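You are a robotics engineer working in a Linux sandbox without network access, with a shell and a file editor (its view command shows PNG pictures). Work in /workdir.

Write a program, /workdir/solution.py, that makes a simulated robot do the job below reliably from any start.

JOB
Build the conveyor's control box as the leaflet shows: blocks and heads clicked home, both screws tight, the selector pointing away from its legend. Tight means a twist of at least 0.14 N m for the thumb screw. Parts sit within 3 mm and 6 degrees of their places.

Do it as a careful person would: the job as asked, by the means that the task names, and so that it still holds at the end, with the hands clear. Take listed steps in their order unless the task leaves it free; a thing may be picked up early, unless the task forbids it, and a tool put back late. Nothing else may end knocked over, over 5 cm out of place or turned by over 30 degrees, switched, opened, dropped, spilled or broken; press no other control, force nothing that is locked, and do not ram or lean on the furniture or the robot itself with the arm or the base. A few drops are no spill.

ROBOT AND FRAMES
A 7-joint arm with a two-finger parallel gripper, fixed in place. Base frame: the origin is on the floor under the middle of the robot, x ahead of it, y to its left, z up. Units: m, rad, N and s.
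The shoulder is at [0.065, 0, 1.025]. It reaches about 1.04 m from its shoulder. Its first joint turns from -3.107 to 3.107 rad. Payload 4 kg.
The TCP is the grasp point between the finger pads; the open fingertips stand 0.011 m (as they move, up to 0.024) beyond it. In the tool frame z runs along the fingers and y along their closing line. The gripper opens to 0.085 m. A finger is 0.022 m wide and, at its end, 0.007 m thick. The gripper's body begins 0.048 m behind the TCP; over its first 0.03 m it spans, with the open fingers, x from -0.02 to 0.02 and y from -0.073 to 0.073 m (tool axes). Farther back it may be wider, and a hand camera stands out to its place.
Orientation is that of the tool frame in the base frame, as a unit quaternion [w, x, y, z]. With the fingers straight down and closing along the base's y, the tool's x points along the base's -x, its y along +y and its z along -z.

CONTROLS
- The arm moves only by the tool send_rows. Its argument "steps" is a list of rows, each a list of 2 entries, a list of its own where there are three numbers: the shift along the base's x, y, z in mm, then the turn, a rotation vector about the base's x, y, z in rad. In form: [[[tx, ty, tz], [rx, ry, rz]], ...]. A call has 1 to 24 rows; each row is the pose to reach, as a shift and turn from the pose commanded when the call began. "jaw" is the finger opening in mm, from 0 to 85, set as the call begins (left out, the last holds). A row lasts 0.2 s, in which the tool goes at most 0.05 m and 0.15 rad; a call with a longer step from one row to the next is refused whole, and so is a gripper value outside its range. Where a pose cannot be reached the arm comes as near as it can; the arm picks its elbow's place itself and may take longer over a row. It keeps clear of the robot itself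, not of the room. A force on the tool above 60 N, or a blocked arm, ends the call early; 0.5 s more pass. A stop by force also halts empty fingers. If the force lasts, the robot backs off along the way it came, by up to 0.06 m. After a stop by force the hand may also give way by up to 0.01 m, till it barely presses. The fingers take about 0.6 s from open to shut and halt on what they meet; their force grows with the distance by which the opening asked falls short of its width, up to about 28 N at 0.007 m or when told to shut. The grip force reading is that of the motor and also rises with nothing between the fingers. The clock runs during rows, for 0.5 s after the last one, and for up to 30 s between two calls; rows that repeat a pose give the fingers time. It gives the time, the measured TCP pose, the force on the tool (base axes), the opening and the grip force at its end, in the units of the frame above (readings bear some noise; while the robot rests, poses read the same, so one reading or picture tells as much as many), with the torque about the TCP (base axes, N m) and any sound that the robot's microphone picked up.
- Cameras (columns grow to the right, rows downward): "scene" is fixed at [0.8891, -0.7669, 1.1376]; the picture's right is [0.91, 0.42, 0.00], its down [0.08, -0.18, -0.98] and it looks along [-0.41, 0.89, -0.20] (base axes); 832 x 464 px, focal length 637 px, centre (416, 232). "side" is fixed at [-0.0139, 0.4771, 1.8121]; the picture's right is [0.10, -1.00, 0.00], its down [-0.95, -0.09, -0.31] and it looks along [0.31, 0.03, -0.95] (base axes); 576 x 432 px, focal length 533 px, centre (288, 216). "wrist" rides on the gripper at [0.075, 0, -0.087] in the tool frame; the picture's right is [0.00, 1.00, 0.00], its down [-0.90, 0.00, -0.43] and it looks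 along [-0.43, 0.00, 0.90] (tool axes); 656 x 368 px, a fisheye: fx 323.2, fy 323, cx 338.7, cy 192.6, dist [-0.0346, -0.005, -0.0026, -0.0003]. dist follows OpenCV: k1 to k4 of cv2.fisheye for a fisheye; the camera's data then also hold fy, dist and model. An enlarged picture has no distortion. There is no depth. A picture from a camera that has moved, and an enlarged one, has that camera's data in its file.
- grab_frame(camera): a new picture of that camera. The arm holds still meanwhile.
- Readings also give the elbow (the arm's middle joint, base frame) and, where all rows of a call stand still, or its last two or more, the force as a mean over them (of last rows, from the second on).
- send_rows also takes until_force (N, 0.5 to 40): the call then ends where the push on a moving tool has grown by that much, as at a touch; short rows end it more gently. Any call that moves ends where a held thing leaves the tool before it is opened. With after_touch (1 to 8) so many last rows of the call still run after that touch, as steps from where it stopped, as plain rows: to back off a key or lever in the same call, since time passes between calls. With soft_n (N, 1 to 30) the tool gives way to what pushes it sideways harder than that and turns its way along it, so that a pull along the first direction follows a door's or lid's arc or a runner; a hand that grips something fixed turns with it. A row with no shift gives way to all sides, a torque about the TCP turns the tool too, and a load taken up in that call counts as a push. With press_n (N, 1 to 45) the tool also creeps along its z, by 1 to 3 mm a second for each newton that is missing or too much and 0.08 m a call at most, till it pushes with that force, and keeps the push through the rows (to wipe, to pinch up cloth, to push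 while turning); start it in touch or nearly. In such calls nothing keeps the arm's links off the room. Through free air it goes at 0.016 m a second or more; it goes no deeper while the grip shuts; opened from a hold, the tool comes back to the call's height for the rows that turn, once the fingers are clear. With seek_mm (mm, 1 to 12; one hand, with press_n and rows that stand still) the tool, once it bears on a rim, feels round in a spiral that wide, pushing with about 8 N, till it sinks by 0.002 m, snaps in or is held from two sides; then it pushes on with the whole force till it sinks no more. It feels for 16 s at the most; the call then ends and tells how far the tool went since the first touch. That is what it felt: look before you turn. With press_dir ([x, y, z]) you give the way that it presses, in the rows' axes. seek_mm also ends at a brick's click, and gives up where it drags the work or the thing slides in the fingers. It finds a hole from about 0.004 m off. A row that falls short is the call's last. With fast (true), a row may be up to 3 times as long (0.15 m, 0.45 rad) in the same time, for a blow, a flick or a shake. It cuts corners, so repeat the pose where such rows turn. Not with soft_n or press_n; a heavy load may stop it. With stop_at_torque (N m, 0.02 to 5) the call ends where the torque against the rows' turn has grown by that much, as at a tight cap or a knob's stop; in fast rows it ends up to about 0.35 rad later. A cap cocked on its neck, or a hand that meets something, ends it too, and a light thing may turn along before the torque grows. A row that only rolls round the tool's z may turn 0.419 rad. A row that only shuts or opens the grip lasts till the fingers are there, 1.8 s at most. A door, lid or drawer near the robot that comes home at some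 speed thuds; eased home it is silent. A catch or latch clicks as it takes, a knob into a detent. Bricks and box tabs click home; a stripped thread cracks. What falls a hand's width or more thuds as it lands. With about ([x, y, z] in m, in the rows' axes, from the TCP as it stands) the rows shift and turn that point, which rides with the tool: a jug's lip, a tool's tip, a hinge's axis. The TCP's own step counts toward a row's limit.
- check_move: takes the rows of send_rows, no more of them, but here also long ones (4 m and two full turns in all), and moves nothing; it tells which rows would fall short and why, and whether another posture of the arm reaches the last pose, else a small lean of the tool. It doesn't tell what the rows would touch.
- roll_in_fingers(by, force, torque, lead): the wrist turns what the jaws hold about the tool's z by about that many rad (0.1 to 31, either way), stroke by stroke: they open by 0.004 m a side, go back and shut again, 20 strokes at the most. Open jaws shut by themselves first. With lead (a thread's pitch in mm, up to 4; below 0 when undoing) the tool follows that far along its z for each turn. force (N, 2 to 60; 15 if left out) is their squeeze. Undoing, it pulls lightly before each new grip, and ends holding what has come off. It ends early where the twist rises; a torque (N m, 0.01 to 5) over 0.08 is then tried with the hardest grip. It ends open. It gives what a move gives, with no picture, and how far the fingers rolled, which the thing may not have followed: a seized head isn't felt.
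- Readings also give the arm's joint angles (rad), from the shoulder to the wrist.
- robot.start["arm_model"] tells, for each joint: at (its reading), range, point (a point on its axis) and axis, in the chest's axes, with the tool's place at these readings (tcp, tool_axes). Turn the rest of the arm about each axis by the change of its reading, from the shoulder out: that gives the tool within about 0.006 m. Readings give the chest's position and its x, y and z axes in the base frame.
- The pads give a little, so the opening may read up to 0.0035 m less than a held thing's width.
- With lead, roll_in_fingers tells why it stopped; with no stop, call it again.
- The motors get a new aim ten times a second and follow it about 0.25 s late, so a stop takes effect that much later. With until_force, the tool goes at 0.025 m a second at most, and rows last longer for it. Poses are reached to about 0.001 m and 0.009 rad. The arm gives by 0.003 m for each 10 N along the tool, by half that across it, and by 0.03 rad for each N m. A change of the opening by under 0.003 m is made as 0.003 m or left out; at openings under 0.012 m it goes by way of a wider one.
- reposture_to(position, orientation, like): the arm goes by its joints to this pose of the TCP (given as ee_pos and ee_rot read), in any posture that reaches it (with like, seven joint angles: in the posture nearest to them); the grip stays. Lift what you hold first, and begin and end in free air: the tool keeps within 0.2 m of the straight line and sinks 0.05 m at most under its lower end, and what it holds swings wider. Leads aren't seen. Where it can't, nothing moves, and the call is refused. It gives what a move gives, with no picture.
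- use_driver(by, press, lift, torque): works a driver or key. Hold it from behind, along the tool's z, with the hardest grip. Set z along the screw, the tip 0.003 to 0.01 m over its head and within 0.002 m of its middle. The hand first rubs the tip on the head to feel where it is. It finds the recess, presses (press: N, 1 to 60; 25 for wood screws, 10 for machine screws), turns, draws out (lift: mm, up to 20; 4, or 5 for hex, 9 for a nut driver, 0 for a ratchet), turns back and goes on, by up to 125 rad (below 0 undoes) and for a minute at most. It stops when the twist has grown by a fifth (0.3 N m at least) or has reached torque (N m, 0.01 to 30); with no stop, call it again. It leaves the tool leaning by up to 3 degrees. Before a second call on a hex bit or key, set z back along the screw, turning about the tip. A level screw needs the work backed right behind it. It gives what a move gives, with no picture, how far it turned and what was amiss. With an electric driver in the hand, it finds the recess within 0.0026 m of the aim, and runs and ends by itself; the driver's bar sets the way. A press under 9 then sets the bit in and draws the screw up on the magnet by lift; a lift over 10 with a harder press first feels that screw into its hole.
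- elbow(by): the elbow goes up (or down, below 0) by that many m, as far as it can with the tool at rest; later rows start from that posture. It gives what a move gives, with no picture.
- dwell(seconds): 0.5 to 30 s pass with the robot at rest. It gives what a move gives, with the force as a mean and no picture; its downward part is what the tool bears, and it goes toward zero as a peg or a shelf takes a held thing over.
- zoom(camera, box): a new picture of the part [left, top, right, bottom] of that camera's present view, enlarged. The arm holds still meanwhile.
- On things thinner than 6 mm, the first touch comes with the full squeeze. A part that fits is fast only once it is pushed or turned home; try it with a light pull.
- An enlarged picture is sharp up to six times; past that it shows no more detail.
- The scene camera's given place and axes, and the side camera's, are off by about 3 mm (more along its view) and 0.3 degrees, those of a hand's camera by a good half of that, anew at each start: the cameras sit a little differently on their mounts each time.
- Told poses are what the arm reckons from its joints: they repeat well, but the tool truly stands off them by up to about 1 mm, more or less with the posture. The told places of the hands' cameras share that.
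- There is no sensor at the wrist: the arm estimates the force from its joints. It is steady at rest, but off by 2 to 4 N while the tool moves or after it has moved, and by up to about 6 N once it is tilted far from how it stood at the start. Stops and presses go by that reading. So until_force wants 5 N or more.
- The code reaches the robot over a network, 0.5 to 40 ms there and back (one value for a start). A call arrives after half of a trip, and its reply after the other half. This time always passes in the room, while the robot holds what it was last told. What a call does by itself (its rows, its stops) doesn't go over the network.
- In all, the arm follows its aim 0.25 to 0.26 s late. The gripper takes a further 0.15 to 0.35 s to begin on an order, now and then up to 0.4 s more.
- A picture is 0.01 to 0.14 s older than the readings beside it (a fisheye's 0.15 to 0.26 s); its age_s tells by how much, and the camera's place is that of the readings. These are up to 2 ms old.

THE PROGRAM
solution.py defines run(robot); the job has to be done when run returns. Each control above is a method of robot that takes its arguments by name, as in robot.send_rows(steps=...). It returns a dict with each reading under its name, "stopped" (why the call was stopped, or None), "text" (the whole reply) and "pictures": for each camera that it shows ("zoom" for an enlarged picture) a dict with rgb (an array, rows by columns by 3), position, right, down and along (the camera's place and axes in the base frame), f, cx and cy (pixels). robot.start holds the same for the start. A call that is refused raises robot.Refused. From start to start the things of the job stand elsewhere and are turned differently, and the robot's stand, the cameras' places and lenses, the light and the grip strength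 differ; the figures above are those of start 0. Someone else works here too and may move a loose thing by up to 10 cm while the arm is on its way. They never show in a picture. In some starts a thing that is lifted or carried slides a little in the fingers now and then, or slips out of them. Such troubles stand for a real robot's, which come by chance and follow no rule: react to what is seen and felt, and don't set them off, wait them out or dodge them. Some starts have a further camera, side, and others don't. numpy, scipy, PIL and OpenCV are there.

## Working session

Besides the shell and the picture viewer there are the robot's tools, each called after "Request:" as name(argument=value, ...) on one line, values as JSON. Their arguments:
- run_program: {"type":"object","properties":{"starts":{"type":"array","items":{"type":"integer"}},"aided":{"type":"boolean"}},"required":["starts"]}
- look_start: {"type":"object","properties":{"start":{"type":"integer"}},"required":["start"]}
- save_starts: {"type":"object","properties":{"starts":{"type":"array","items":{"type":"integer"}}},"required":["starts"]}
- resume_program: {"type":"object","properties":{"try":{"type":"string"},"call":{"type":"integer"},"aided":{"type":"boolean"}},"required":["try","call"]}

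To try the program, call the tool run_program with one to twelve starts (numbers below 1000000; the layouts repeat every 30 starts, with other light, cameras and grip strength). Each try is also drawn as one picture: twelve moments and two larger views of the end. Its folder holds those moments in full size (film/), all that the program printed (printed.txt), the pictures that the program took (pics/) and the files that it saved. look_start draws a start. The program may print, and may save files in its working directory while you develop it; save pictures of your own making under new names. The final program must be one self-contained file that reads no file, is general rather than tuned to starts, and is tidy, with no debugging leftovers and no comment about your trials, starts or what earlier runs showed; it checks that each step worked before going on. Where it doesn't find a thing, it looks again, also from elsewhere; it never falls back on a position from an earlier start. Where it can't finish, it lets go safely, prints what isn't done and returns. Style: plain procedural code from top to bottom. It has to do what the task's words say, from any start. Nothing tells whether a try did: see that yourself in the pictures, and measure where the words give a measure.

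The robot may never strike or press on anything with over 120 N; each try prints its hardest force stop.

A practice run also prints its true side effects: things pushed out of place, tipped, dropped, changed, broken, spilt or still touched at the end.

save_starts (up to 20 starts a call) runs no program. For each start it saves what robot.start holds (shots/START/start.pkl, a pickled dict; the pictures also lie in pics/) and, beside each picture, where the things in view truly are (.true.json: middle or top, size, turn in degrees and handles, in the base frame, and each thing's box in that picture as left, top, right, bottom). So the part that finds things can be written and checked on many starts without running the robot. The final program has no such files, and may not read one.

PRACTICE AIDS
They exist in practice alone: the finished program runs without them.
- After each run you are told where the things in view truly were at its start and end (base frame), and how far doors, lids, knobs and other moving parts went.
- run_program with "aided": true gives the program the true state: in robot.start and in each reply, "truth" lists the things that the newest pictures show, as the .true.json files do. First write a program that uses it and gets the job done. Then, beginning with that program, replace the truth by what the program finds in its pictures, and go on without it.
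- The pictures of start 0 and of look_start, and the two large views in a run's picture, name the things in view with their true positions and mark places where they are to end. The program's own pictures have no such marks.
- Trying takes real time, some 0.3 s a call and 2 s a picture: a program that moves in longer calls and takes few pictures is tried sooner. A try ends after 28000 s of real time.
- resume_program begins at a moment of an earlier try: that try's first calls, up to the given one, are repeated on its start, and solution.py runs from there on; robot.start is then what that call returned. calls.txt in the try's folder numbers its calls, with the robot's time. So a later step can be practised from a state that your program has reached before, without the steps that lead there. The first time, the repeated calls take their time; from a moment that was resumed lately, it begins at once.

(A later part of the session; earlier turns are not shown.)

View /workdir/pics/a.png

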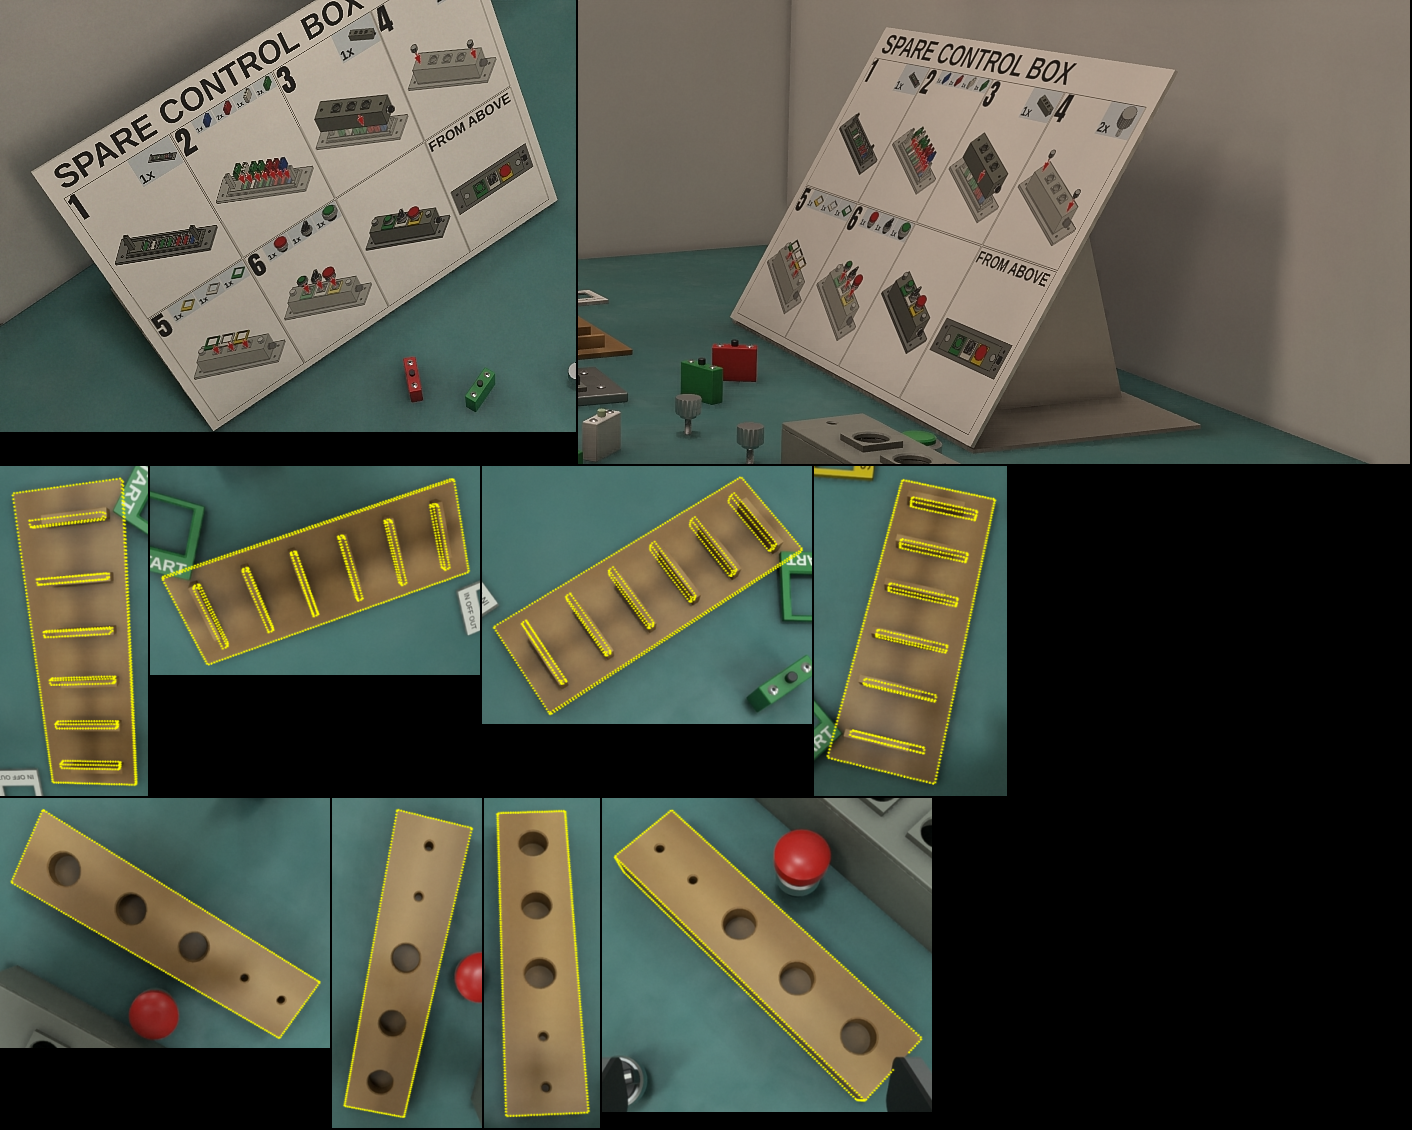

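```bash
cd /workdir && ls && wc -l src/*.py dev/*.py && cat src/00_head.py src/10_models.py
```

```text
dev
pics
runs
shots
solution.py
src
start0
   83 src/00_head.py
  164 src/10_models.py
   77 src/20_camera.py
  141 src/30_fit.py
  145 src/40_arm.py
   51 dev/dims.py
   20 dev/layouts.py
   64 dev/lib0.py
   14 dev/mont.py
   43 dev/rect.py
   31 dev/t_geom.py
   21 dev/t_survey.py
   29 dev/tri.py
  883 total
"""Builds the conveyor's control box: blocks, cover, thumb screws, legend plates, heads.

The hand camera finds every thing by fitting a small solid model to its pictures. Each part is
picked, measured in the fingers, set on its place under force control and looked at again.
A pose is a 4 x 4 matrix in the base frame; units are m, rad and N, shapes are given in mm.
"""
import functools

import cv2
import numpy as np
from scipy.spatial.transform import Rotation

MM = 0.001
X, Y, Z = np.eye(3)
DOWN = np.diag([-1.0, 1.0, -1.0])
SHOULDER = np.array([0.06, 0.0, 1.025])
UPPER_ARM, FOREARM, HAND_LENGTH = 0.4208, 0.3143, 0.3095

# What the program knows: the robot, its last reading, the table, the things seen, what is held.
state = {}


# ---------------------------------------------------------------- poses

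def pose(R=np.eye(3), p=(0, 0, 0)):
    T = np.eye(4)
    T[:3, :3], T[:3, 3] = R, p
    return T


def turn(vector):
    return cv2.Rodrigues(np.asarray(vector, float))[0]


def turn_of(R):
    return Rotation.from_matrix(R).as_rotvec()


def inverse(T):
    return pose(T[:3, :3].T, -T[:3, :3].T @ T[:3, 3])


def carry(T, points):
    return np.asarray(points, float) @ T[:3, :3].T + T[:3, 3]


def shifted(T, shift):
    return pose(T[:3, :3], T[:3, 3] + shift)


def turned_about(T, R, point):
    return pose(R @ T[:3, :3], R @ (T[:3, 3] - point) + point)


def length(v):
    return np.linalg.norm(v, axis=-1)


def unit(v):
    return v / np.maximum(length(v), 1e-12)[..., None]


def wrap(angle):
    return (angle + np.pi) % (2 * np.pi) - np.pi


def angle_between(a, b):
    return np.arctan2(length(np.cross(a, b)), a @ b)


def swing(a, b):
    """The rotation vector of the shortest turn from direction a to direction b."""
    axis = np.cross(a, b)
    return (unit(axis) if length(axis) > 1e-9 else X) * angle_between(a, b)


def bearing(point):
    return np.arctan2(point[1] - SHOULDER[1], point[0] - SHOULDER[0])


def outward(point):
    return unit((point - SHOULDER) * (1, 1, 0))


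# ---------------------------------------------------------------- shapes

TABLE, GREY, DARK, GREEN, RED, BLUE, YELLOW, WOOD, OTHER = range(9)
ANY = -1
ARC = np.linspace(0, 2 * np.pi, 33)
CUBE = np.array([(x, y, z) for x in (-1, 1) for y in (-1, 1) for z in (-1, 1)], float)


def frame(x, y, z):
    """A level rectangle as a closed line."""
    return np.array([(x[i], y[j], z) for i, j in ((0, 0), (1, 0), (1, 1), (0, 1), (0, 0))]) * MM


def ring(radius, z, x=0.0, y=0.0):
    return np.stack([x + radius * np.cos(ARC), y + radius * np.sin(ARC), z + 0 * ARC], 1) * MM


def box(colour, x, y, z, sharp=True):
    """A solid box; the edges of a sharp one can be fitted to a picture."""
    low, high = np.array([x, y, z], float).T * MM
    middle, half = (low + high) / 2, (high - low) / 2
    lines = [frame(x, y, z[0]), frame(x, y, z[1])]
    lines += [np.array([(a, b, z[0]), (a, b, z[1])]) * MM for a in x for b in y]
    return dict(colour=colour, middle=middle, half=half, round=False, sharp=sharp,
                corners=middle + CUBE * half, lines=lines if sharp else [])


def rod(colour, radius, z, x=0.0, y=0.0, sharp=True):
    """A solid upright cylinder."""
    lines = [ring(radius, z[0], x, y), ring(radius, z[1], x, y)]
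    return dict(colour=colour, middle=np.array([x, y, (z[0] + z[1]) / 2]) * MM, round=True,
                half=np.array([radius, radius, (z[1] - z[0]) / 2]) * MM, sharp=sharp,
                corners=np.vstack([line[:-1:2] for line in lines]), lines=lines if sharp else [])


def around(half, middle=0.0):
    return middle - half, middle + half


def along_line(line, spacing):
    """Evenly spaced points of a line, and its direction at each."""
    steps = np.diff(line, axis=0)
    run = np.r_[0, np.cumsum(length(steps))]
    count = max(1, round(run[-1] / spacing))
    at = (np.arange(count) + 0.5) / count * run[-1]
    index = np.searchsorted(run, at) - 1
    direction = unit(steps)[index]
    return line[index] + direction * (at - run[index])[:, None], direction


def shape(colour, solids, marks=(), rests=((0, 0, 0),), turns=1, spacing=1.0):
    """A thing's model: solids from the bottom up, painted marks, the ways it can lie (rotation
    vectors in degrees) and how often it repeats in a turn about its z (0: it is round)."""
    samples = [along_line(line, spacing * MM)
               for line in [line for solid in solids for line in solid['lines']] + list(marks)]
    corners = np.vstack([solid['corners'] for solid in solids])
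    middle = (corners.min(0) + corners.max(0)) / 2
    return dict(colour=colour, solids=solids, corners=corners, middle=middle, turns=turns,
                radius=length(corners - middle).max(), spacing=spacing * MM,
                points=np.vstack([s[0] for s in samples]),
                directions=np.vstack([s[1] for s in samples]),
                rests=[turn(np.radians(rest)) for rest in rests])


def block_shape(colour, plunger):
    solids = [box(colour, around(5.9), around(17.9), (0, 27.9))]
    heads = (-12, 12) if plunger else (-12, 0, 12)
    solids += [rod(ANY, 2.8, (27.9, 28.2), y=y) for y in heads]
    if plunger:
        solids.append(rod(plunger, 3, (27.9, 32.9)))
    rests = [(0, 0, 0), (0, 90, 0), (90, 0, 0)] + ([] if plunger else [(180, 0, 0)])
    return shape(colour, solids, rests=rests, turns=2)


def plate_shape(colour):
    bars = [((-20, 20), (-27, -14.4)), ((-20, 20), (14.4, 20)),
            ((-20, -14.4), around(14.4)), ((14.4, 20), around(14.4))]
    marks = box(colour, around(20), (-27, 20), (0, 4))['lines']
    marks += [frame(around(14.4), around(14.4), z) for z in (0, 3)]
    return shape(colour, [box(colour, x, y, (0, 4), sharp=False) for x, y in bars], marks,
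                 rests=[(0, 0, 0), (180, 0, 0)])


def head_shape(colour, top, marks=(), rests=(), turns=0):
    solids = [rod(DARK, 10.7, (0, 12)), rod(ANY, 16.5, (12, 21))] + top
    return shape(colour, solids, marks, [(0, 0, 0)] + list(rests), turns)


POCKETS = [(-59, 'green block'), (-37, 'lamp block'), (-11, 'green block'), (11, 'green block'),
           (37, 'red block'), (59, 'red block'), (80, 'terminal block')]
POSTS = (-96, 96)
BOSSES = [(-48, 'green plate', 'button head'), (0, 'white plate', 'selector head'),
          (48, 'yellow plate', 'mushroom head')]
BLOCK_COLOURS = {'green block': GREEN, 'lamp block': GREY, 'red block': RED,
                 'terminal block': BLUE}

SHAPES = {
    'base': shape(
        GREY,
        [box(GREY, around(140), around(42), (0, 8)), box(GREY, around(109), around(30), (8, 12))]
        + [box(BLOCK_COLOURS[kind], around(5, x), around(16), (11, 12)) for x, kind in POCKETS]
        + [box(ANY, around(104), y, (12, 20), sharp=False) for y in ((-25, -22), (22, 25))]
        + [box(GREY, around(6, x), around(6), (12, 62)) for x in POSTS],
        [ring(2.2, 61, x) for x in POSTS], spacing=2),
    'cover': shape(
        GREY,
        [box(DARK, (109, 133), around(9), (16, 34), sharp=False),
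         box(GREY, around(109), around(30), (0, 54))]
        + [box(GREY, around(14, x), around(14), (54, 58)) for x, _, _ in BOSSES]
        + [rod(ANY, 11.2, (57, 57.1), x, sharp=False) for x, _, _ in BOSSES],
        [ring(11.2, 57, x) for x, _, _ in BOSSES] + [ring(2.5, 53.9, x) for x in POSTS],
        rests=[(0, 0, 0)], spacing=2),
    'green block': block_shape(GREEN, DARK),
    'red block': block_shape(RED, DARK),
    'lamp block': block_shape(GREY, ANY),
    'terminal block': block_shape(BLUE, None),
    'screw': shape(GREY, [rod(ANY, 2.4, (0, 12)), rod(ANY, 6, (12, 16)), rod(ANY, 9.3, (16, 27.8)),
                          rod(GREY, 9, (27.8, 28), sharp=False)],
                   rests=[(0, 0, 0), (0, 90, 0), (0, 180, 0)], turns=0, spacing=0.7),
    'green plate': plate_shape(GREEN),
    'white plate': plate_shape(GREY),
    'yellow plate': plate_shape(YELLOW),
    'button head': head_shape(GREEN, [rod(GREEN, 12, (21, 26))], [ring(15, 22)],
                              [(0, 90, 0), (0, 180, 0)]),
    'selector head': head_shape(DARK, [rod(DARK, 13.3, (21, 27)),
                                       box(DARK, around(4.5), around(16), (28, 42)),
                                       box(GREY, around(1.2), (3, 16), (41.9, 42))],
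                                [ring(15, 22)], [(0, 90, 0)], turns=1),
    'mushroom head': head_shape(RED, [rod(RED, 9, (21, 29), sharp=False), rod(RED, 19, (29, 37)),
                                      rod(RED, 13, (37, 42), sharp=False)], [],
                                [(0, 90, 0), (0, 180, 0)]),
    'drilled rack': shape(WOOD, [box(WOOD, around(120), around(25), (0, 20))], turns=2, spacing=3),
    'slotted rack': shape(
        WOOD, [box(WOOD, around(100), around(35), (0, 6))]
        + [box(WOOD, around(2, x), around(20), (6, 16)) for x in np.linspace(-80, 80, 6)],
        turns=2, spacing=3),
}



def tip_depth(opening):
    """How far the fingertips stand beyond the TCP at an opening."""
    return np.sqrt(0.05715 ** 2 - (opening / 2 - 0.0053) ** 2) - 0.0325


@functools.lru_cache(64)
def hand_solids(opening):
    """The gripper at an opening, in the tool frame."""
    h, t = opening / 2 / MM, tip_depth(opening) / MM
    finger = [(around(11), (h, h + 7), (t - 37.5, t)),
              (around(7.5), (h + 7, h + 14), (t - 40, t - 6.5)),
              (around(19.5), (max(h - 4, 4), h + 16), (t - 56, t - 38)),
              (around(14), (h + 16, h + 32), (t - 60, t - 42)),
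              (around(19.5), (8, 62 + h / 4), (-100, t - 56))]
    solids = [box(DARK, x, side, z, sharp=False)
              for x, y, z in finger for side in (y, (-y[1], -y[0]))]
    return solids + [box(DARK, around(20), around(38), (-100, -48), sharp=False)]


HAND_REST = [rod(DARK, 40, (-160, -95)), rod(DARK, 47, (-300, -160)),
             box(DARK, (-57, -35), around(16), (-122, -80)),
             box(DARK, (40, 100), around(15), (-125, -82)),
             box(DARK, (30, 78), around(46), (-168, -138))]
```

```bash
cd /workdir && cat src/20_camera.py src/30_fit.py
```

```text
# ---------------------------------------------------------------- pictures

def view_of(picture):
    """A picture with its camera's pose (x right, y down, z along) and lens."""
    axes = np.array([picture[name] for name in ('right', 'down', 'along')], float).T
    u, _, v = np.linalg.svd(axes)
    told = pose(u @ v, picture['position'])
    return dict(rgb=picture['rgb'], told=told, camera=told,
                focal=np.array([picture['f'], picture.get('fy', picture['f'])]),
                centre=np.array([picture['cx'], picture['cy']]) - 0.5,
                dist=picture['dist'] if picture.get('model') == 'fisheye' else None)


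def bent(view, angle):
    return angle * (1 + sum(k * angle ** (2 * i + 2) for i, k in enumerate(view['dist'])))


def project(view, points):
    local = (points - view['camera'][:3, 3]) @ view['camera'][:3, :3]
    across, depth = local[..., :2], local[..., 2:]
    if view['dist'] is None:
        return across / np.maximum(depth, 1e-3) * view['focal'] + view['centre']
    angle = np.arctan2(length(across)[..., None], depth)
    return unit(across) * bent(view, np.minimum(angle, 1.6)) * view['focal'] + view['centre']


def ray(view, pixel):
    across = (np.asarray(pixel, float) - view['centre']) / view['focal']
    if view['dist'] is None:
        return view['camera'][:3, :3] @ unit(np.r_[across, 1])
    angle = length(across)
    for _ in range(6):
        angle += length(across) - bent(view, angle)
    return view['camera'][:3, :3] @ np.r_[unit(across) * np.sin(angle), np.cos(angle)]


def at_height(view, pixel, z):
    eye, direction = view['camera'][:3, 3], ray(view, pixel)
    return eye + direction * (z - eye[2]) / min(direction[2], -0.05)


def in_picture(view, pixels, margin=0):
    size = np.array(view['rgb'].shape[1::-1])
    return ((pixels >= margin) & (pixels <= size - 1 - margin)).all(-1)


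def sample(image, pixels, how=cv2.INTER_LINEAR, outside=0):
    maps = pixels.astype(np.float32)
    return cv2.remap(image, maps[..., 0], maps[..., 1], how, borderValue=outside)


def teal(rgb):
    """Where a picture shows the table's mat, under any colour cast."""
    hue, saturation, value = cv2.split(cv2.cvtColor(cv2.blur(rgb, (3, 3)), cv2.COLOR_RGB2HSV))
    return (hue > 73) & (hue < 100) & (saturation > 50) & (saturation < 150) & (value > 35)


def find_table(views):
    """The mat's rectangle: a pose with x away from the robot and y along it, and half its size."""
    cell = 0.01
    ticks = np.arange(-1.5, 1.5, cell)
    grid = np.stack(np.meshgrid(ticks, ticks, [state['z']]), -1)[:, :, 0]
    mat = np.zeros(grid.shape[:2], np.uint8)
    for view in views:
        mat |= sample(teal(view['rgb']).astype(np.uint8), project(view, grid), cv2.INTER_NEAREST)
    mat = cv2.morphologyEx(mat, cv2.MORPH_OPEN, np.ones((3, 3), np.uint8))
    outlines = cv2.findContours(mat, cv2.RETR_EXTERNAL, cv2.CHAIN_APPROX_SIMPLE)[0]
    if not outlines:
        return None
    middle, size, degrees = cv2.minAreaRect(max(outlines, key=cv2.contourArea))
    middle = np.r_[np.array(middle) * cell + ticks[0], state['z']]
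    R = turn(Z * np.radians(degrees + (90 if size[0] > size[1] else 0)))
    if R[:, 0] @ (middle - SHOULDER) < 0:
        R = turn(Z * np.pi) @ R
    return pose(R, middle), np.sort(size) * cell / 2


# ---------------------------------------------------------------- fitting a shape's edges

def hidden(solids, T, eye, points, swell):
    """Which points lie behind the solids (swollen by so much) as seen from the eye."""
    back = inverse(T)
    start = carry(back, points)
    way = carry(back, eye) - start
    way[np.abs(way) < 1e-9] = 1e-9
    result = np.zeros(len(points), bool)
    for solid in solids:
        half, origin = solid['half'] + swell, start - solid['middle']
        if half.min() <= 0:
            continue
        one, two = (-half - origin) / way, (half - origin) / way
        enter, leave = np.minimum(one, two).max(1), np.maximum(one, two).min(1)
        if solid['round']:
            a, b = (way[:, :2] ** 2).sum(1), (way[:, :2] * origin[:, :2]).sum(1)
            root = b ** 2 - a * ((origin[:, :2] ** 2).sum(1) - half[0] ** 2)
            width = np.sqrt(np.maximum(root, 0))
            enter, leave = np.maximum(enter, (-b - width) / a), np.minimum(leave, (-b + width) / a)
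        result |= (enter < leave) & (leave > 0) & (enter < 1)
    return result


def visible_edges(kind, T, view, others):
    """Points on the shape's edges and outlines that the view shows, with the edges' directions."""
    model, eye = SHAPES[kind], view['camera'][:3, 3]
    points, directions = [model['points']], [model['directions']]
    for solid in model['solids']:
        to_eye = (carry(inverse(T), eye) - solid['middle']) * (1, 1, 0)
        if solid['round'] and solid['sharp'] and length(to_eye) > 1.5 * solid['half'][0]:
            for side in (-1, 1):
                angle = side * np.arccos(solid['half'][0] / length(to_eye))
                spot = solid['middle'] + turn(Z * angle) @ unit(to_eye) * solid['half'][0]
                line = along_line(spot + np.outer((-1, 1), Z) * solid['half'][2], model['spacing'])
                points.append(line[0])
                directions.append(line[1])
    points, directions = carry(T, np.vstack(points)), np.vstack(directions) @ T[:3, :3].T
    keep = in_picture(view, project(view, points), 4)
    keep &= length(np.cross(directions, unit(points - eye))) > 0.25
    points, directions = points[keep], directions[keep]
    keep = ~hidden(model['solids'], T, eye, points, -0.15 * MM)
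    for solids, place in [(hand_solids(view['gap']), view['tool'])] + list(others):
        keep &= ~hidden(solids, place, eye, points, 0.1 * MM)
    return points[keep], directions[keep]


def edge_offsets(view, points, directions, reach):
    """For edge points: the way across the edge, how far that way the picture's edge lies, how
    strong it is (0 to 1) and the size of a pixel there."""
    if 'smooth' not in view:
        level = cv2.GaussianBlur(np.sqrt(view['rgb'] * np.float32(255)), (0, 0), 1.0)
        grey = level.mean(2, keepdims=True)
        view['smooth'] = grey + 2.5 * (level - grey)
    across = unit(np.cross(directions, points - view['camera'][:3, 3]))
    pixels = project(view, points)
    step = project(view, points + across * MM) - pixels
    pixel = MM / length(step)
    slide = unit(project(view, points + directions * MM) - pixels)
    spread = np.maximum(reach / pixel, 1.2)[:, None]
    count = int(min(2.5 * spread.max(), 80)) + 2
    offsets = np.arange(-count, count + 1.0)
    line = pixels[:, None] + unit(step)[:, None] * offsets[:, None]
    profile = sum(sample(view['smooth'], line + k * slide[:, None]) for k in (-1.5, 0, 1.5)) / 3
    slope = length(profile[:, 2:] - profile[:, :-2]) / 2
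    slope *= in_picture(view, line, 4)[:, 1:-1]
    before, here, after = slope[:, :-2], slope[:, 1:-1], slope[:, 2:]
    strength = here ** 2 / (here ** 2 + 3.5 ** 2) * (here >= before) * (here > after)
    liking = strength * here ** 0.5 * np.exp(-0.5 * (offsets[2:-2] / spread) ** 2)
    rows, best = np.arange(len(points)), liking.argmax(1)
    a, b, c = before[rows, best], here[rows, best], after[rows, best]
    found = offsets[2:-2][best] + np.clip(0.5 * (c - a) / np.maximum(2 * b - a - c, 1e-6), -1, 1)
    return across, found * pixel, strength[rows, best], pixel


def edge_equations(kind, T, view, reach, others):
    """Edge points, their across directions, offsets and weights, and the share of each that fits."""
    points, directions = visible_edges(kind, T, view, others)
    if len(points) == 0:
        return points, points, np.zeros(0), np.zeros(0), np.zeros(0)
    across, offset, strength, pixel = edge_offsets(view, points, directions, reach)
    scale = np.maximum(reach, 1.2 * pixel)
    weight = strength / (1 + (offset / scale) ** 2) ** 2 / (scale + MM) ** 2
    fits = strength * np.exp(-0.5 * (offset / np.maximum(0.3 * MM, 0.8 * pixel)) ** 2)
    return points, across, offset, weight, fits


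def nudged(T, twist, point):
    return shifted(turned_about(T, turn(twist[3:]), point), twist[:3])


FREE = np.array([0.03, 0.03, 0.03, 1, 1, 1])
LYING = np.array([0.03, 0.03, 0.0002, 0.002, 0.002, 1])


def fit(kind, T, views, give=FREE, reach=2 * MM, others=(), axes=np.eye(3)):
    """Moves a pose till the shape's edges lie on the pictures' edges. give is how far it may go
    along and about the axes. Returns the pose and the share of the edges that was found."""
    model, start = SHAPES[kind], T
    basis = np.kron(np.eye(2), axes)
    stiffness = basis @ np.diag(1 / give ** 2) @ basis.T
    fits = np.zeros(0)
    for scale in np.r_[np.geomspace(reach, 0.3 * MM, 8), 0.3 * MM, 0.3 * MM]:
        middle = carry(T, model['middle'])
        gone = np.r_[middle - carry(start, model['middle']), turn_of(T[:3, :3] @ start[:3, :3].T)]
        parts = [edge_equations(kind, T, view, scale, others) for view in views]
        points, across, offset, weight, fits = (np.concatenate(part) for part in zip(*parts))
        if len(points) < 15:
            return start, 0.0
        rows = np.hstack([across, np.cross(points - middle, across)])
        normal = rows.T @ (rows * weight[:, None]) + stiffness
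        twist = np.linalg.solve(normal, rows.T @ (weight * offset) - stiffness @ gone)
        if model['turns'] == 0:
            twist[3:] -= T[:3, 2] * (twist[3:] @ T[:3, 2])
        T = nudged(T, twist, middle)
    return T, float(fits.mean())


def fit_mount(base, views):
    """Fits the base's pose and the camera's error on its mount to views from several sides."""
    error = np.eye(4)
    stiffness = np.diag(1 / np.r_[0.03, 0.03, 0.03, 0.002, 0.002, 1, [0.004] * 3, [0.006] * 3] ** 2)
    for scale in np.r_[np.geomspace(3 * MM, 0.3 * MM, 10), 0.3 * MM, 0.3 * MM]:
        normal, push = stiffness.copy(), np.zeros(12)
        push[3:5] -= swing(Z, base[:3, 2])[:2] * stiffness[3, 3]
        for view in views:
            view['camera'] = view['told'] @ error
            points, across, offset, weight, _ = edge_equations('base', base, view, scale, ())
            local, way = carry(inverse(view['camera']), points), across @ view['camera'][:3, :3]
            rows = np.hstack([across, np.cross(points - base[:3, 3], across),
                              -way, -np.cross(local, way)])
            normal += rows.T @ (rows * weight[:, None])
            push += rows.T @ (weight * offset)
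        twist = np.linalg.solve(normal, push)
        base = nudged(base, twist[:6], base[:3, 3])
        error = error @ pose(turn(twist[9:]), twist[6:9])
    for view in views:
        view['camera'] = view['told'] @ error
    return base, error
```

```bash
cd /workdir && cat src/40_arm.py dev/rect.py dev/t_survey.py dev/layouts.py dev/tri.py dev/mont.py
```

```text
# ---------------------------------------------------------------- the arm

def call(control, **arguments):
    """Uses one of the robot's controls and keeps its readings."""
    reply = getattr(state['robot'], control)(**arguments)
    if 'ee_pos' in reply:
        state['reading'] = reply
    return reply


def tool():
    w, x, y, z = state['reading']['ee_rot']
    return pose(Rotation.from_quat([x, y, z, w]).as_matrix(), state['reading']['ee_pos'])


def gap():
    return state['reading']['finger_gap']


def wrist_of(T):
    return T[:3, 3] - HAND_LENGTH * T[:3, 2]


def lean_of(T):
    return swing(-Z, T[:3, 2])


def roll_of(T):
    """The last joint's angle, roughly; it is zero with the camera facing away from the robot."""
    level = turn(-lean_of(T)) @ T[:3, 0]
    return wrap(np.arctan2(level[1], level[0]) - bearing(wrist_of(T)))


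def tool_pose(position, lean, roll):
    wrist = position + HAND_LENGTH * turn(lean) @ Z
    return pose(turn(lean) @ turn(Z * (bearing(wrist) + roll + np.pi)) @ DOWN, position)


def posture(T):
    """Joint angles for a tool pose with the elbow above the line from shoulder to wrist."""
    arm = wrist_of(T) - SHOULDER
    span = min(length(arm), UPPER_ARM + FOREARM - 1e-4)
    bend = np.arccos((span ** 2 - UPPER_ARM ** 2 - FOREARM ** 2) / (2 * UPPER_ARM * FOREARM))
    lift = angle_between(Z, arm) - np.arcsin(FOREARM * np.sin(bend) / span)
    heading = bearing(wrist_of(T))
    local = (turn(Z * heading) @ turn(Y * (lift + bend))).T @ T[:3, 2]
    side = 1 if local[0] >= 0 else -1
    spin = np.arctan2(side * local[1], side * local[0])
    nod = side * angle_between(Z, local)
    hand = (turn(Z * heading) @ turn(Y * (lift + bend)) @ turn(Z * spin) @ turn(Y * nod)).T
    last = hand @ T[:3, 0]
    return np.array([heading, lift, 0, bend, -spin, nod, np.arctan2(last[1], -last[0])])


def reachable(T, span=0.722):
    arm = wrist_of(T) - SHOULDER
    return (0.27 < length(arm) < span and length(arm[:2]) > 0.14 and abs(roll_of(T)) < 2.8
            and abs(posture(T)[5]) < 1.97)


def drawn_in(T, span=0.722):
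    """The pose moved level toward the robot as far as it takes to come within reach."""
    wrist = wrist_of(T)
    room = np.sqrt(max(span ** 2 - (wrist[2] - SHOULDER[2]) ** 2, 0.01))
    return shifted(T, -outward(wrist) * max(0, length((wrist - SHOULDER)[:2]) - room))


def follow(path, rest=0, **options):
    """Sends poses as rows, with some rows at rest at the end; returns the last reply."""
    path = list(path) + [path[-1]] * rest
    origin = tool()
    for first in range(0, len(path), 24):
        rows = [[((T[:3, 3] - origin[:3, 3]) / MM).tolist(),
                 turn_of(T[:3, :3] @ origin[:3, :3].T).tolist()] for T in path[first:first + 24]]
        reply = call('send_rows', steps=rows, **options)
        if reply['stopped']:
            break
        origin = path[first:first + 24][-1]
    return reply


def paced(curve, step=0.04, angle=0.13):
    """Poses along curve(0..1), one for each row, with a gentle start and end."""
    fine = np.linspace(0, 1, 25)
    poses = [curve(s) for s in fine]
    cost = [max(length(b[:3, 3] - a[:3, 3]) / step,
                length(turn_of(b[:3, :3] @ a[:3, :3].T)) / angle, 1e-6)
            for a, b in zip(poses, poses[1:])]
    run = np.r_[0, np.cumsum(cost)]
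    rows = np.ones(int(np.ceil(run[-1] + (run[-1] > 0.5))))
    rows[[0, -1]] = 0.5
    return [curve(s) for s in np.interp(np.cumsum(rows) / rows.sum() * run[-1], run, fine)]


def straight(a, b):
    rotation = turn_of(b[:3, :3] @ a[:3, :3].T)
    return lambda s: pose(turn(rotation * s) @ a[:3, :3], a[:3, 3] + s * (b[:3, 3] - a[:3, 3]))


def sweep(a, b):
    """A line between two poses on which the last joint stays inside its range."""
    rolls = np.array([roll_of(a), roll_of(b)])
    joint = state['reading']['joint angles'][6]
    if abs(rolls[0]) > 2.6 and rolls[0] * joint < 0:
        rolls[0] += 2 * np.pi * np.sign(joint)
    leans = lean_of(a), lean_of(b)
    return lambda s: drawn_in(tool_pose(a[:3, 3] + s * (b[:3, 3] - a[:3, 3]),
                                        leans[0] + s * (leans[1] - leans[0]),
                                        rolls[0] + s * (rolls[1] - rolls[0])), 0.73)


def reposture(T):
    x, y, z, w = Rotation.from_matrix(T[:3, :3]).as_quat().tolist()
    call('reposture_to', position=T[:3, 3].tolist(), orientation=[w, x, y, z],
         like=posture(T).tolist())


def aimed(eye, target, side):
    """The tool pose that has the camera at eye, the target clear of the fingers and y near side."""
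    sight = unit(target - eye)
    y = unit(side - (side @ sight) * sight)
    R = np.stack([np.cross(y, sight), y, sight], 1) @ turn(Y * 0.27)
    return pose(R, eye - R @ state['mount'][:3, 3])


def hand_view(picture):
    view = view_of(picture)
    view.update(camera=view['told'] @ state['mount_error'], tool=tool(), gap=gap())
    return view


def glance():
    return hand_view(call('grab_frame', camera='wrist')['pictures']['wrist'])


def close_up(points):
    """An enlarged picture of the part of the hand camera's view that holds the points."""
    lens = dict(state['lens'], camera=tool() @ state['mount'] @ state['mount_error'])
    pixels, size = project(lens, points), np.array(lens['rgb'].shape[1::-1])
    half = np.clip(np.ptp(pixels, axis=0).max() / 2, 55, size.min() / 2 - 1)
    middle = np.clip((pixels.min(0) + pixels.max(0)) / 2, half, size - half)
    corners = np.r_[middle - half, middle + half].astype(int).tolist()
    return hand_view(call('zoom', camera='wrist', box=corners)['pictures']['zoom'])

import json,sys
def loadsrc():
    import glob
    return ''.join(open(f).read() for f in sorted(glob.glob('/workdir/src/*.py')))
exec(loadsrc())
np.set_printoptions(precision=3,suppress=True,linewidth=200)
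state['z']=0.74
def loadview(run,n,kind='zoom'):
    c=json.load(open(f'/workdir/runs/{run}/pics/{n:03d}_{kind}.json')); c['rgb']=cv2.imread(f'/workdir/runs/{run}/pics/{n:03d}_{kind}.png')[:,:,::-1].copy()
    return view_of(c)
def rect(view,o,ex,ey,xr,yr,s=4,grid=10,gamma=1.0):
    xs=np.arange(xr[0],xr[1],1/s); ys=np.arange(yr[1],yr[0],-1/s)
    P=np.array(o)+xs[None,:,None]*MM*np.array(ex)+ys[:,None,None]*MM*np.array(ey)
    im=sample(view['rgb'],project(view,P))[:,:,::-1]
    im=(255*(im/255.)**gamma).astype(np.uint8).copy()
    ov=im.copy()
    for x in range(int(np.ceil(xr[0]/grid))*grid,int(xr[1]),grid):
        u=int((x-xr[0])*s); cv2.line(ov,(u,0),(u,im.shape[0]),(0,255,255),1)
    for y in range(int(np.ceil(yr[0]/grid))*grid,int(yr[1]),grid):
        v=int((yr[1]-y)*s); cv2.line(ov,(0,v),(im.shape[1],v),(0,255,255),1)
    im=cv2.addWeighted(im,0.75,ov,0.25,0)
    for x in range(int(np.ceil(xr[0]/grid))*grid,int(xr[1]),grid*2): cv2.putText(im,str(x),(int((x-xr[0])*s),10),0,0.35,(0,255,255),1)
    for y in range(int(np.ceil(yr[0]/grid))*grid,int(yr[1]),grid): cv2.putText(im,str(y),(0,int((yr[1]-y)*s)),0,0.35,(0,255,255),1)
    return im
def hcat(ims):
    H=max(i.shape[0] for i in ims); return np.hstack([np.pad(i,((0,H-i.shape[0]),(0,2),(0,0))) for i in ims])
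def vcat(ims):
    W=max(i.shape[1] for i in ims); return np.vstack([np.pad(i,((0,2),(0,W-i.shape[1]),(0,0))) for i in ims])
NOM=pose(np.array([[0,1,0],[-0.9026,0,-0.4305],[-0.4305,0,0.9026]]).T,[0.075,0,-0.088])
def hview(run,n,err=np.eye(4),g=0.085,kind='zoom'):
    v=loadview(run,n,kind); v.update(camera=v['told']@err,tool=v['told']@inverse(NOM),gap=g); return v
def overlay(view,items,s=1,crop=None,col=(0,255,255)):
    im=cv2.resize(view['rgb'][:,:,::-1],None,fx=s,fy=s,interpolation=cv2.INTER_CUBIC).copy(); U=[]
    for kind,T in items:
        P,_=visible_edges(kind,T,view,())
        if not len(P): continue
        uv=(project(view,P)+0.5)*s-0.5; U.append(uv)
        for u,v in uv: cv2.circle(im,(int(round(u*8)),int(round(v*8))),6,col,-1,cv2.LINE_AA,3)
    if crop and U:
        U=np.vstack(U); lo=np.maximum(U.min(0)-crop,0).astype(int); hi=(U.max(0)+crop).astype(int); im=im[lo[1]:hi[1],lo[0]:hi[0]]
    return im
def Ttab(x,y,yaw,z=0.74): return pose(turn(Z*np.radians(yaw)),[x,y,z])
def desc(T): return '%s yaw %.2f tilt %.1f'%((T[:3,3]*1000).round(2),np.degrees(np.arctan2(T[1,0],T[0,0])),np.degrees(angle_between(Z,T[:3,2])))
import pickle
def run(robot):
    state.update(robot=robot, reading=robot.start, z=0.74, mount_error=np.eye(4))
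    starts=[view_of(p) for p in robot.start['pictures'].values()]
    state['mount']=inverse(tool())@view_of(robot.start['pictures']['wrist'])['told']
    table,half=find_table(starts[:2])
    print('table',table[:3,3].round(3),np.degrees(np.arctan2(table[1,0],table[0,0])).round(1),half)
    views=[]
    for i,y in enumerate(np.linspace(-1,1,7)*(half[1]-0.13)):
        target=carry(table,[0.24-half[0],y,0]); eye=target+Z*0.40
        while not reachable(aimed(eye,target,table[:3,0])): eye=eye-outward(eye)*0.01
        T=aimed(eye,target,table[:3,0])
        if i==0:
            follow(paced(straight(tool(),shifted(tool(),Z*max(0,1.06-tool()[2,3])))))
            reposture(T)
        r=follow(paced(sweep(tool(),T)),rest=1)
        print(r['stopped'],r['joint angles'],posture(T).round(2),round(roll_of(T),2),((tool()-T)[:3,3]*1000).round(1))
        views.append(glance())
    table,half=find_table(views)
    print('table',table[:3,3].round(3),np.degrees(np.arctan2(table[1,0],table[0,0])).round(1),half)
    pickle.dump(views,open('survey.pkl','wb'))
import pickle,json,numpy as np,cv2
exec(open('dev/lib0.py').read())
def things(s):
    T={}
    for c in ['scene','wrist','side']:
        for t in json.load(open(f'shots/{s}/pics/000_{c}.true.json'))['things']: T[(t['name'],tuple(t['centre']))]=t
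    return list(T.values())
if __name__=='__main__':
  ims=[]
  for s in range(30):
    d=pickle.load(open(f'shots/{s}/start.pkl','rb')); c=d['pictures']['side']
    n=320; xs=np.linspace(1.3,-0.5,n); ys=np.linspace(1.3,-0.5,n)
    X,Y=np.meshgrid(xs,ys,indexing='ij'); P=np.stack([X,Y,np.full_like(X,0.74)],-1).reshape(-1,3)
    uv=project(c,P).reshape(n,n,2).astype(np.float32)
    im=cv2.remap(c['rgb'][:,:,::-1].copy(),uv[...,0],uv[...,1],cv2.INTER_LINEAR)
    o=int(1.3/1.8*n); cv2.circle(im,(o,o),4,(0,255,255),-1)
    cv2.putText(im,str(s),(3,20),0,0.7,(0,255,255),2); ims.append(im)
    T=things(s); C=np.array([t['centre'] for t in T]); r=np.hypot(C[:,0]-0.06,C[:,1]); b=np.degrees(np.arctan2(C[:,1],C[:,0]-0.06))
    print(s,'r %.2f %.2f  bearing %.0f %.0f'%(r.min(),r.max(),b.min(),b.max()),end=' | ')
  cv2.imwrite('pics/a.png',np.vstack([np.hstack(ims[i:i+6]) for i in range(0,30,6)]))
import json,numpy as np
def cam(run,n): 
    c=json.load(open(f'runs/{run}/pics/{n:03d}_zoom.json')); return c
def ray(c,u,v):
    d=np.array(c['along'])+np.array(c['right'])*(u-c['cx'])/c['f']+np.array(c['down'])*(v-c['cy'])/c['f']
    return np.array(c['position']),d/np.linalg.norm(d)
def tri(run,obs):
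    A=np.zeros((3,3));b=np.zeros(3);rs=[]
    for n,u,v in obs:
        o,d=ray(cam(run,n),u,v); M=np.eye(3)-np.outer(d,d); A+=M;b+=M@o; rs.append((o,M))
    P=np.linalg.solve(A,b); return P,max(np.linalg.norm(M@(P-o)) for o,M in rs)
def loc(P,c,yaw):
    a=np.radians(yaw); R=np.array([[np.cos(a),-np.sin(a),0],[np.sin(a),np.cos(a),0],[0,0,1]])
    return np.round((P-np.array(c))@R*1000,1)
def onz(run,n,u,v,z):
    o,d=ray(cam(run,n),u,v); return o+d*(z-o[2])/d[2]
if __name__=='__main__':
    run='005_start0'; C=[0.239,0.456,0.74]
    pts={'hexA':[(4,454,167),(19,69,243)],'hexB':[(4,218,167),(19,110,405)],'step':[(4,496,245),(19,133,211)],
    'post1':[(4,384,257),(19,156,483)],'post2':[(4,384,347),(19,225,483)],'post3':[(4,296,257),(19,164,525)],'post4':[(4,297,348),(19,227,525)],
    'green1':[(4,255,489),(19,360,393)],'green2':[(4,257,538),(19,408,393)],
    'hexC':[(14,446,528),(23,595,240)],'hexD':[(14,227,528),(23,557,403)],'step2':[(14,490,459),(23,536,209)],
    'postb1':[(14,384,363),(23,446,481)],'postb2':[(14,384,450),(23,515,479)],'postb3':[(14,299,451),(23,506,523)],
    'blue1':[(14,252,275),(23,354,392)],'blue2':[(14,253,329),(23,402,392)],
    'lip':[(4,468,275),(19,163,258)],'guide':[(4,409,472),(19,349,296)]}
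    for k,o in pts.items():
        P,e=tri(run,o); print(k,loc(P,C,41),round(e*1000,1))
    for n,us in [(4,[(255,489),(417,489),(257,538),(257,597)]),(9,[(250,51),(251,122),(427,122),(252,181),(254,270),(255,325),(256,389),(257,441),(259,522),(259,571),(260,629)]),(14,[(248,24),(249,84),(250,155),(251,212),(252,275),(253,329),(422,329)])]:
        print(n,[tuple(loc(onz(run,n,u,v,0.752),C,41)[:2]) for u,v in us])
import sys,cv2,numpy as np,argparse
a=argparse.ArgumentParser(); a.add_argument('out'); a.add_argument('files',nargs='+'); a.add_argument('-c',type=int,default=3); a.add_argument('-w',type=int,default=656); a.add_argument('-r',action='store_true')
a=a.parse_args()
ims=[]
for f in a.files:
    im=cv2.imread(f)
    if a.r: im=im[::-1,::-1].copy()
    im=cv2.resize(im,(a.w,int(im.shape[0]*a.w/im.shape[1])),interpolation=cv2.INTER_AREA)
    cv2.putText(im,f.split('/')[-1][:-4],(3,14),0,0.5,(0,255,255),1)
    ims.append(im)
H=max(i.shape[0] for i in ims)
ims=[np.vstack([i,np.zeros((H-i.shape[0],a.w,3),np.uint8)]) for i in ims]
while len(ims)%a.c: ims.append(np.zeros_like(ims[0]))
cv2.imwrite(a.out,np.vstack([np.hstack(ims[i:i+a.c]) for i in range(0,len(ims),a.c)]))
```

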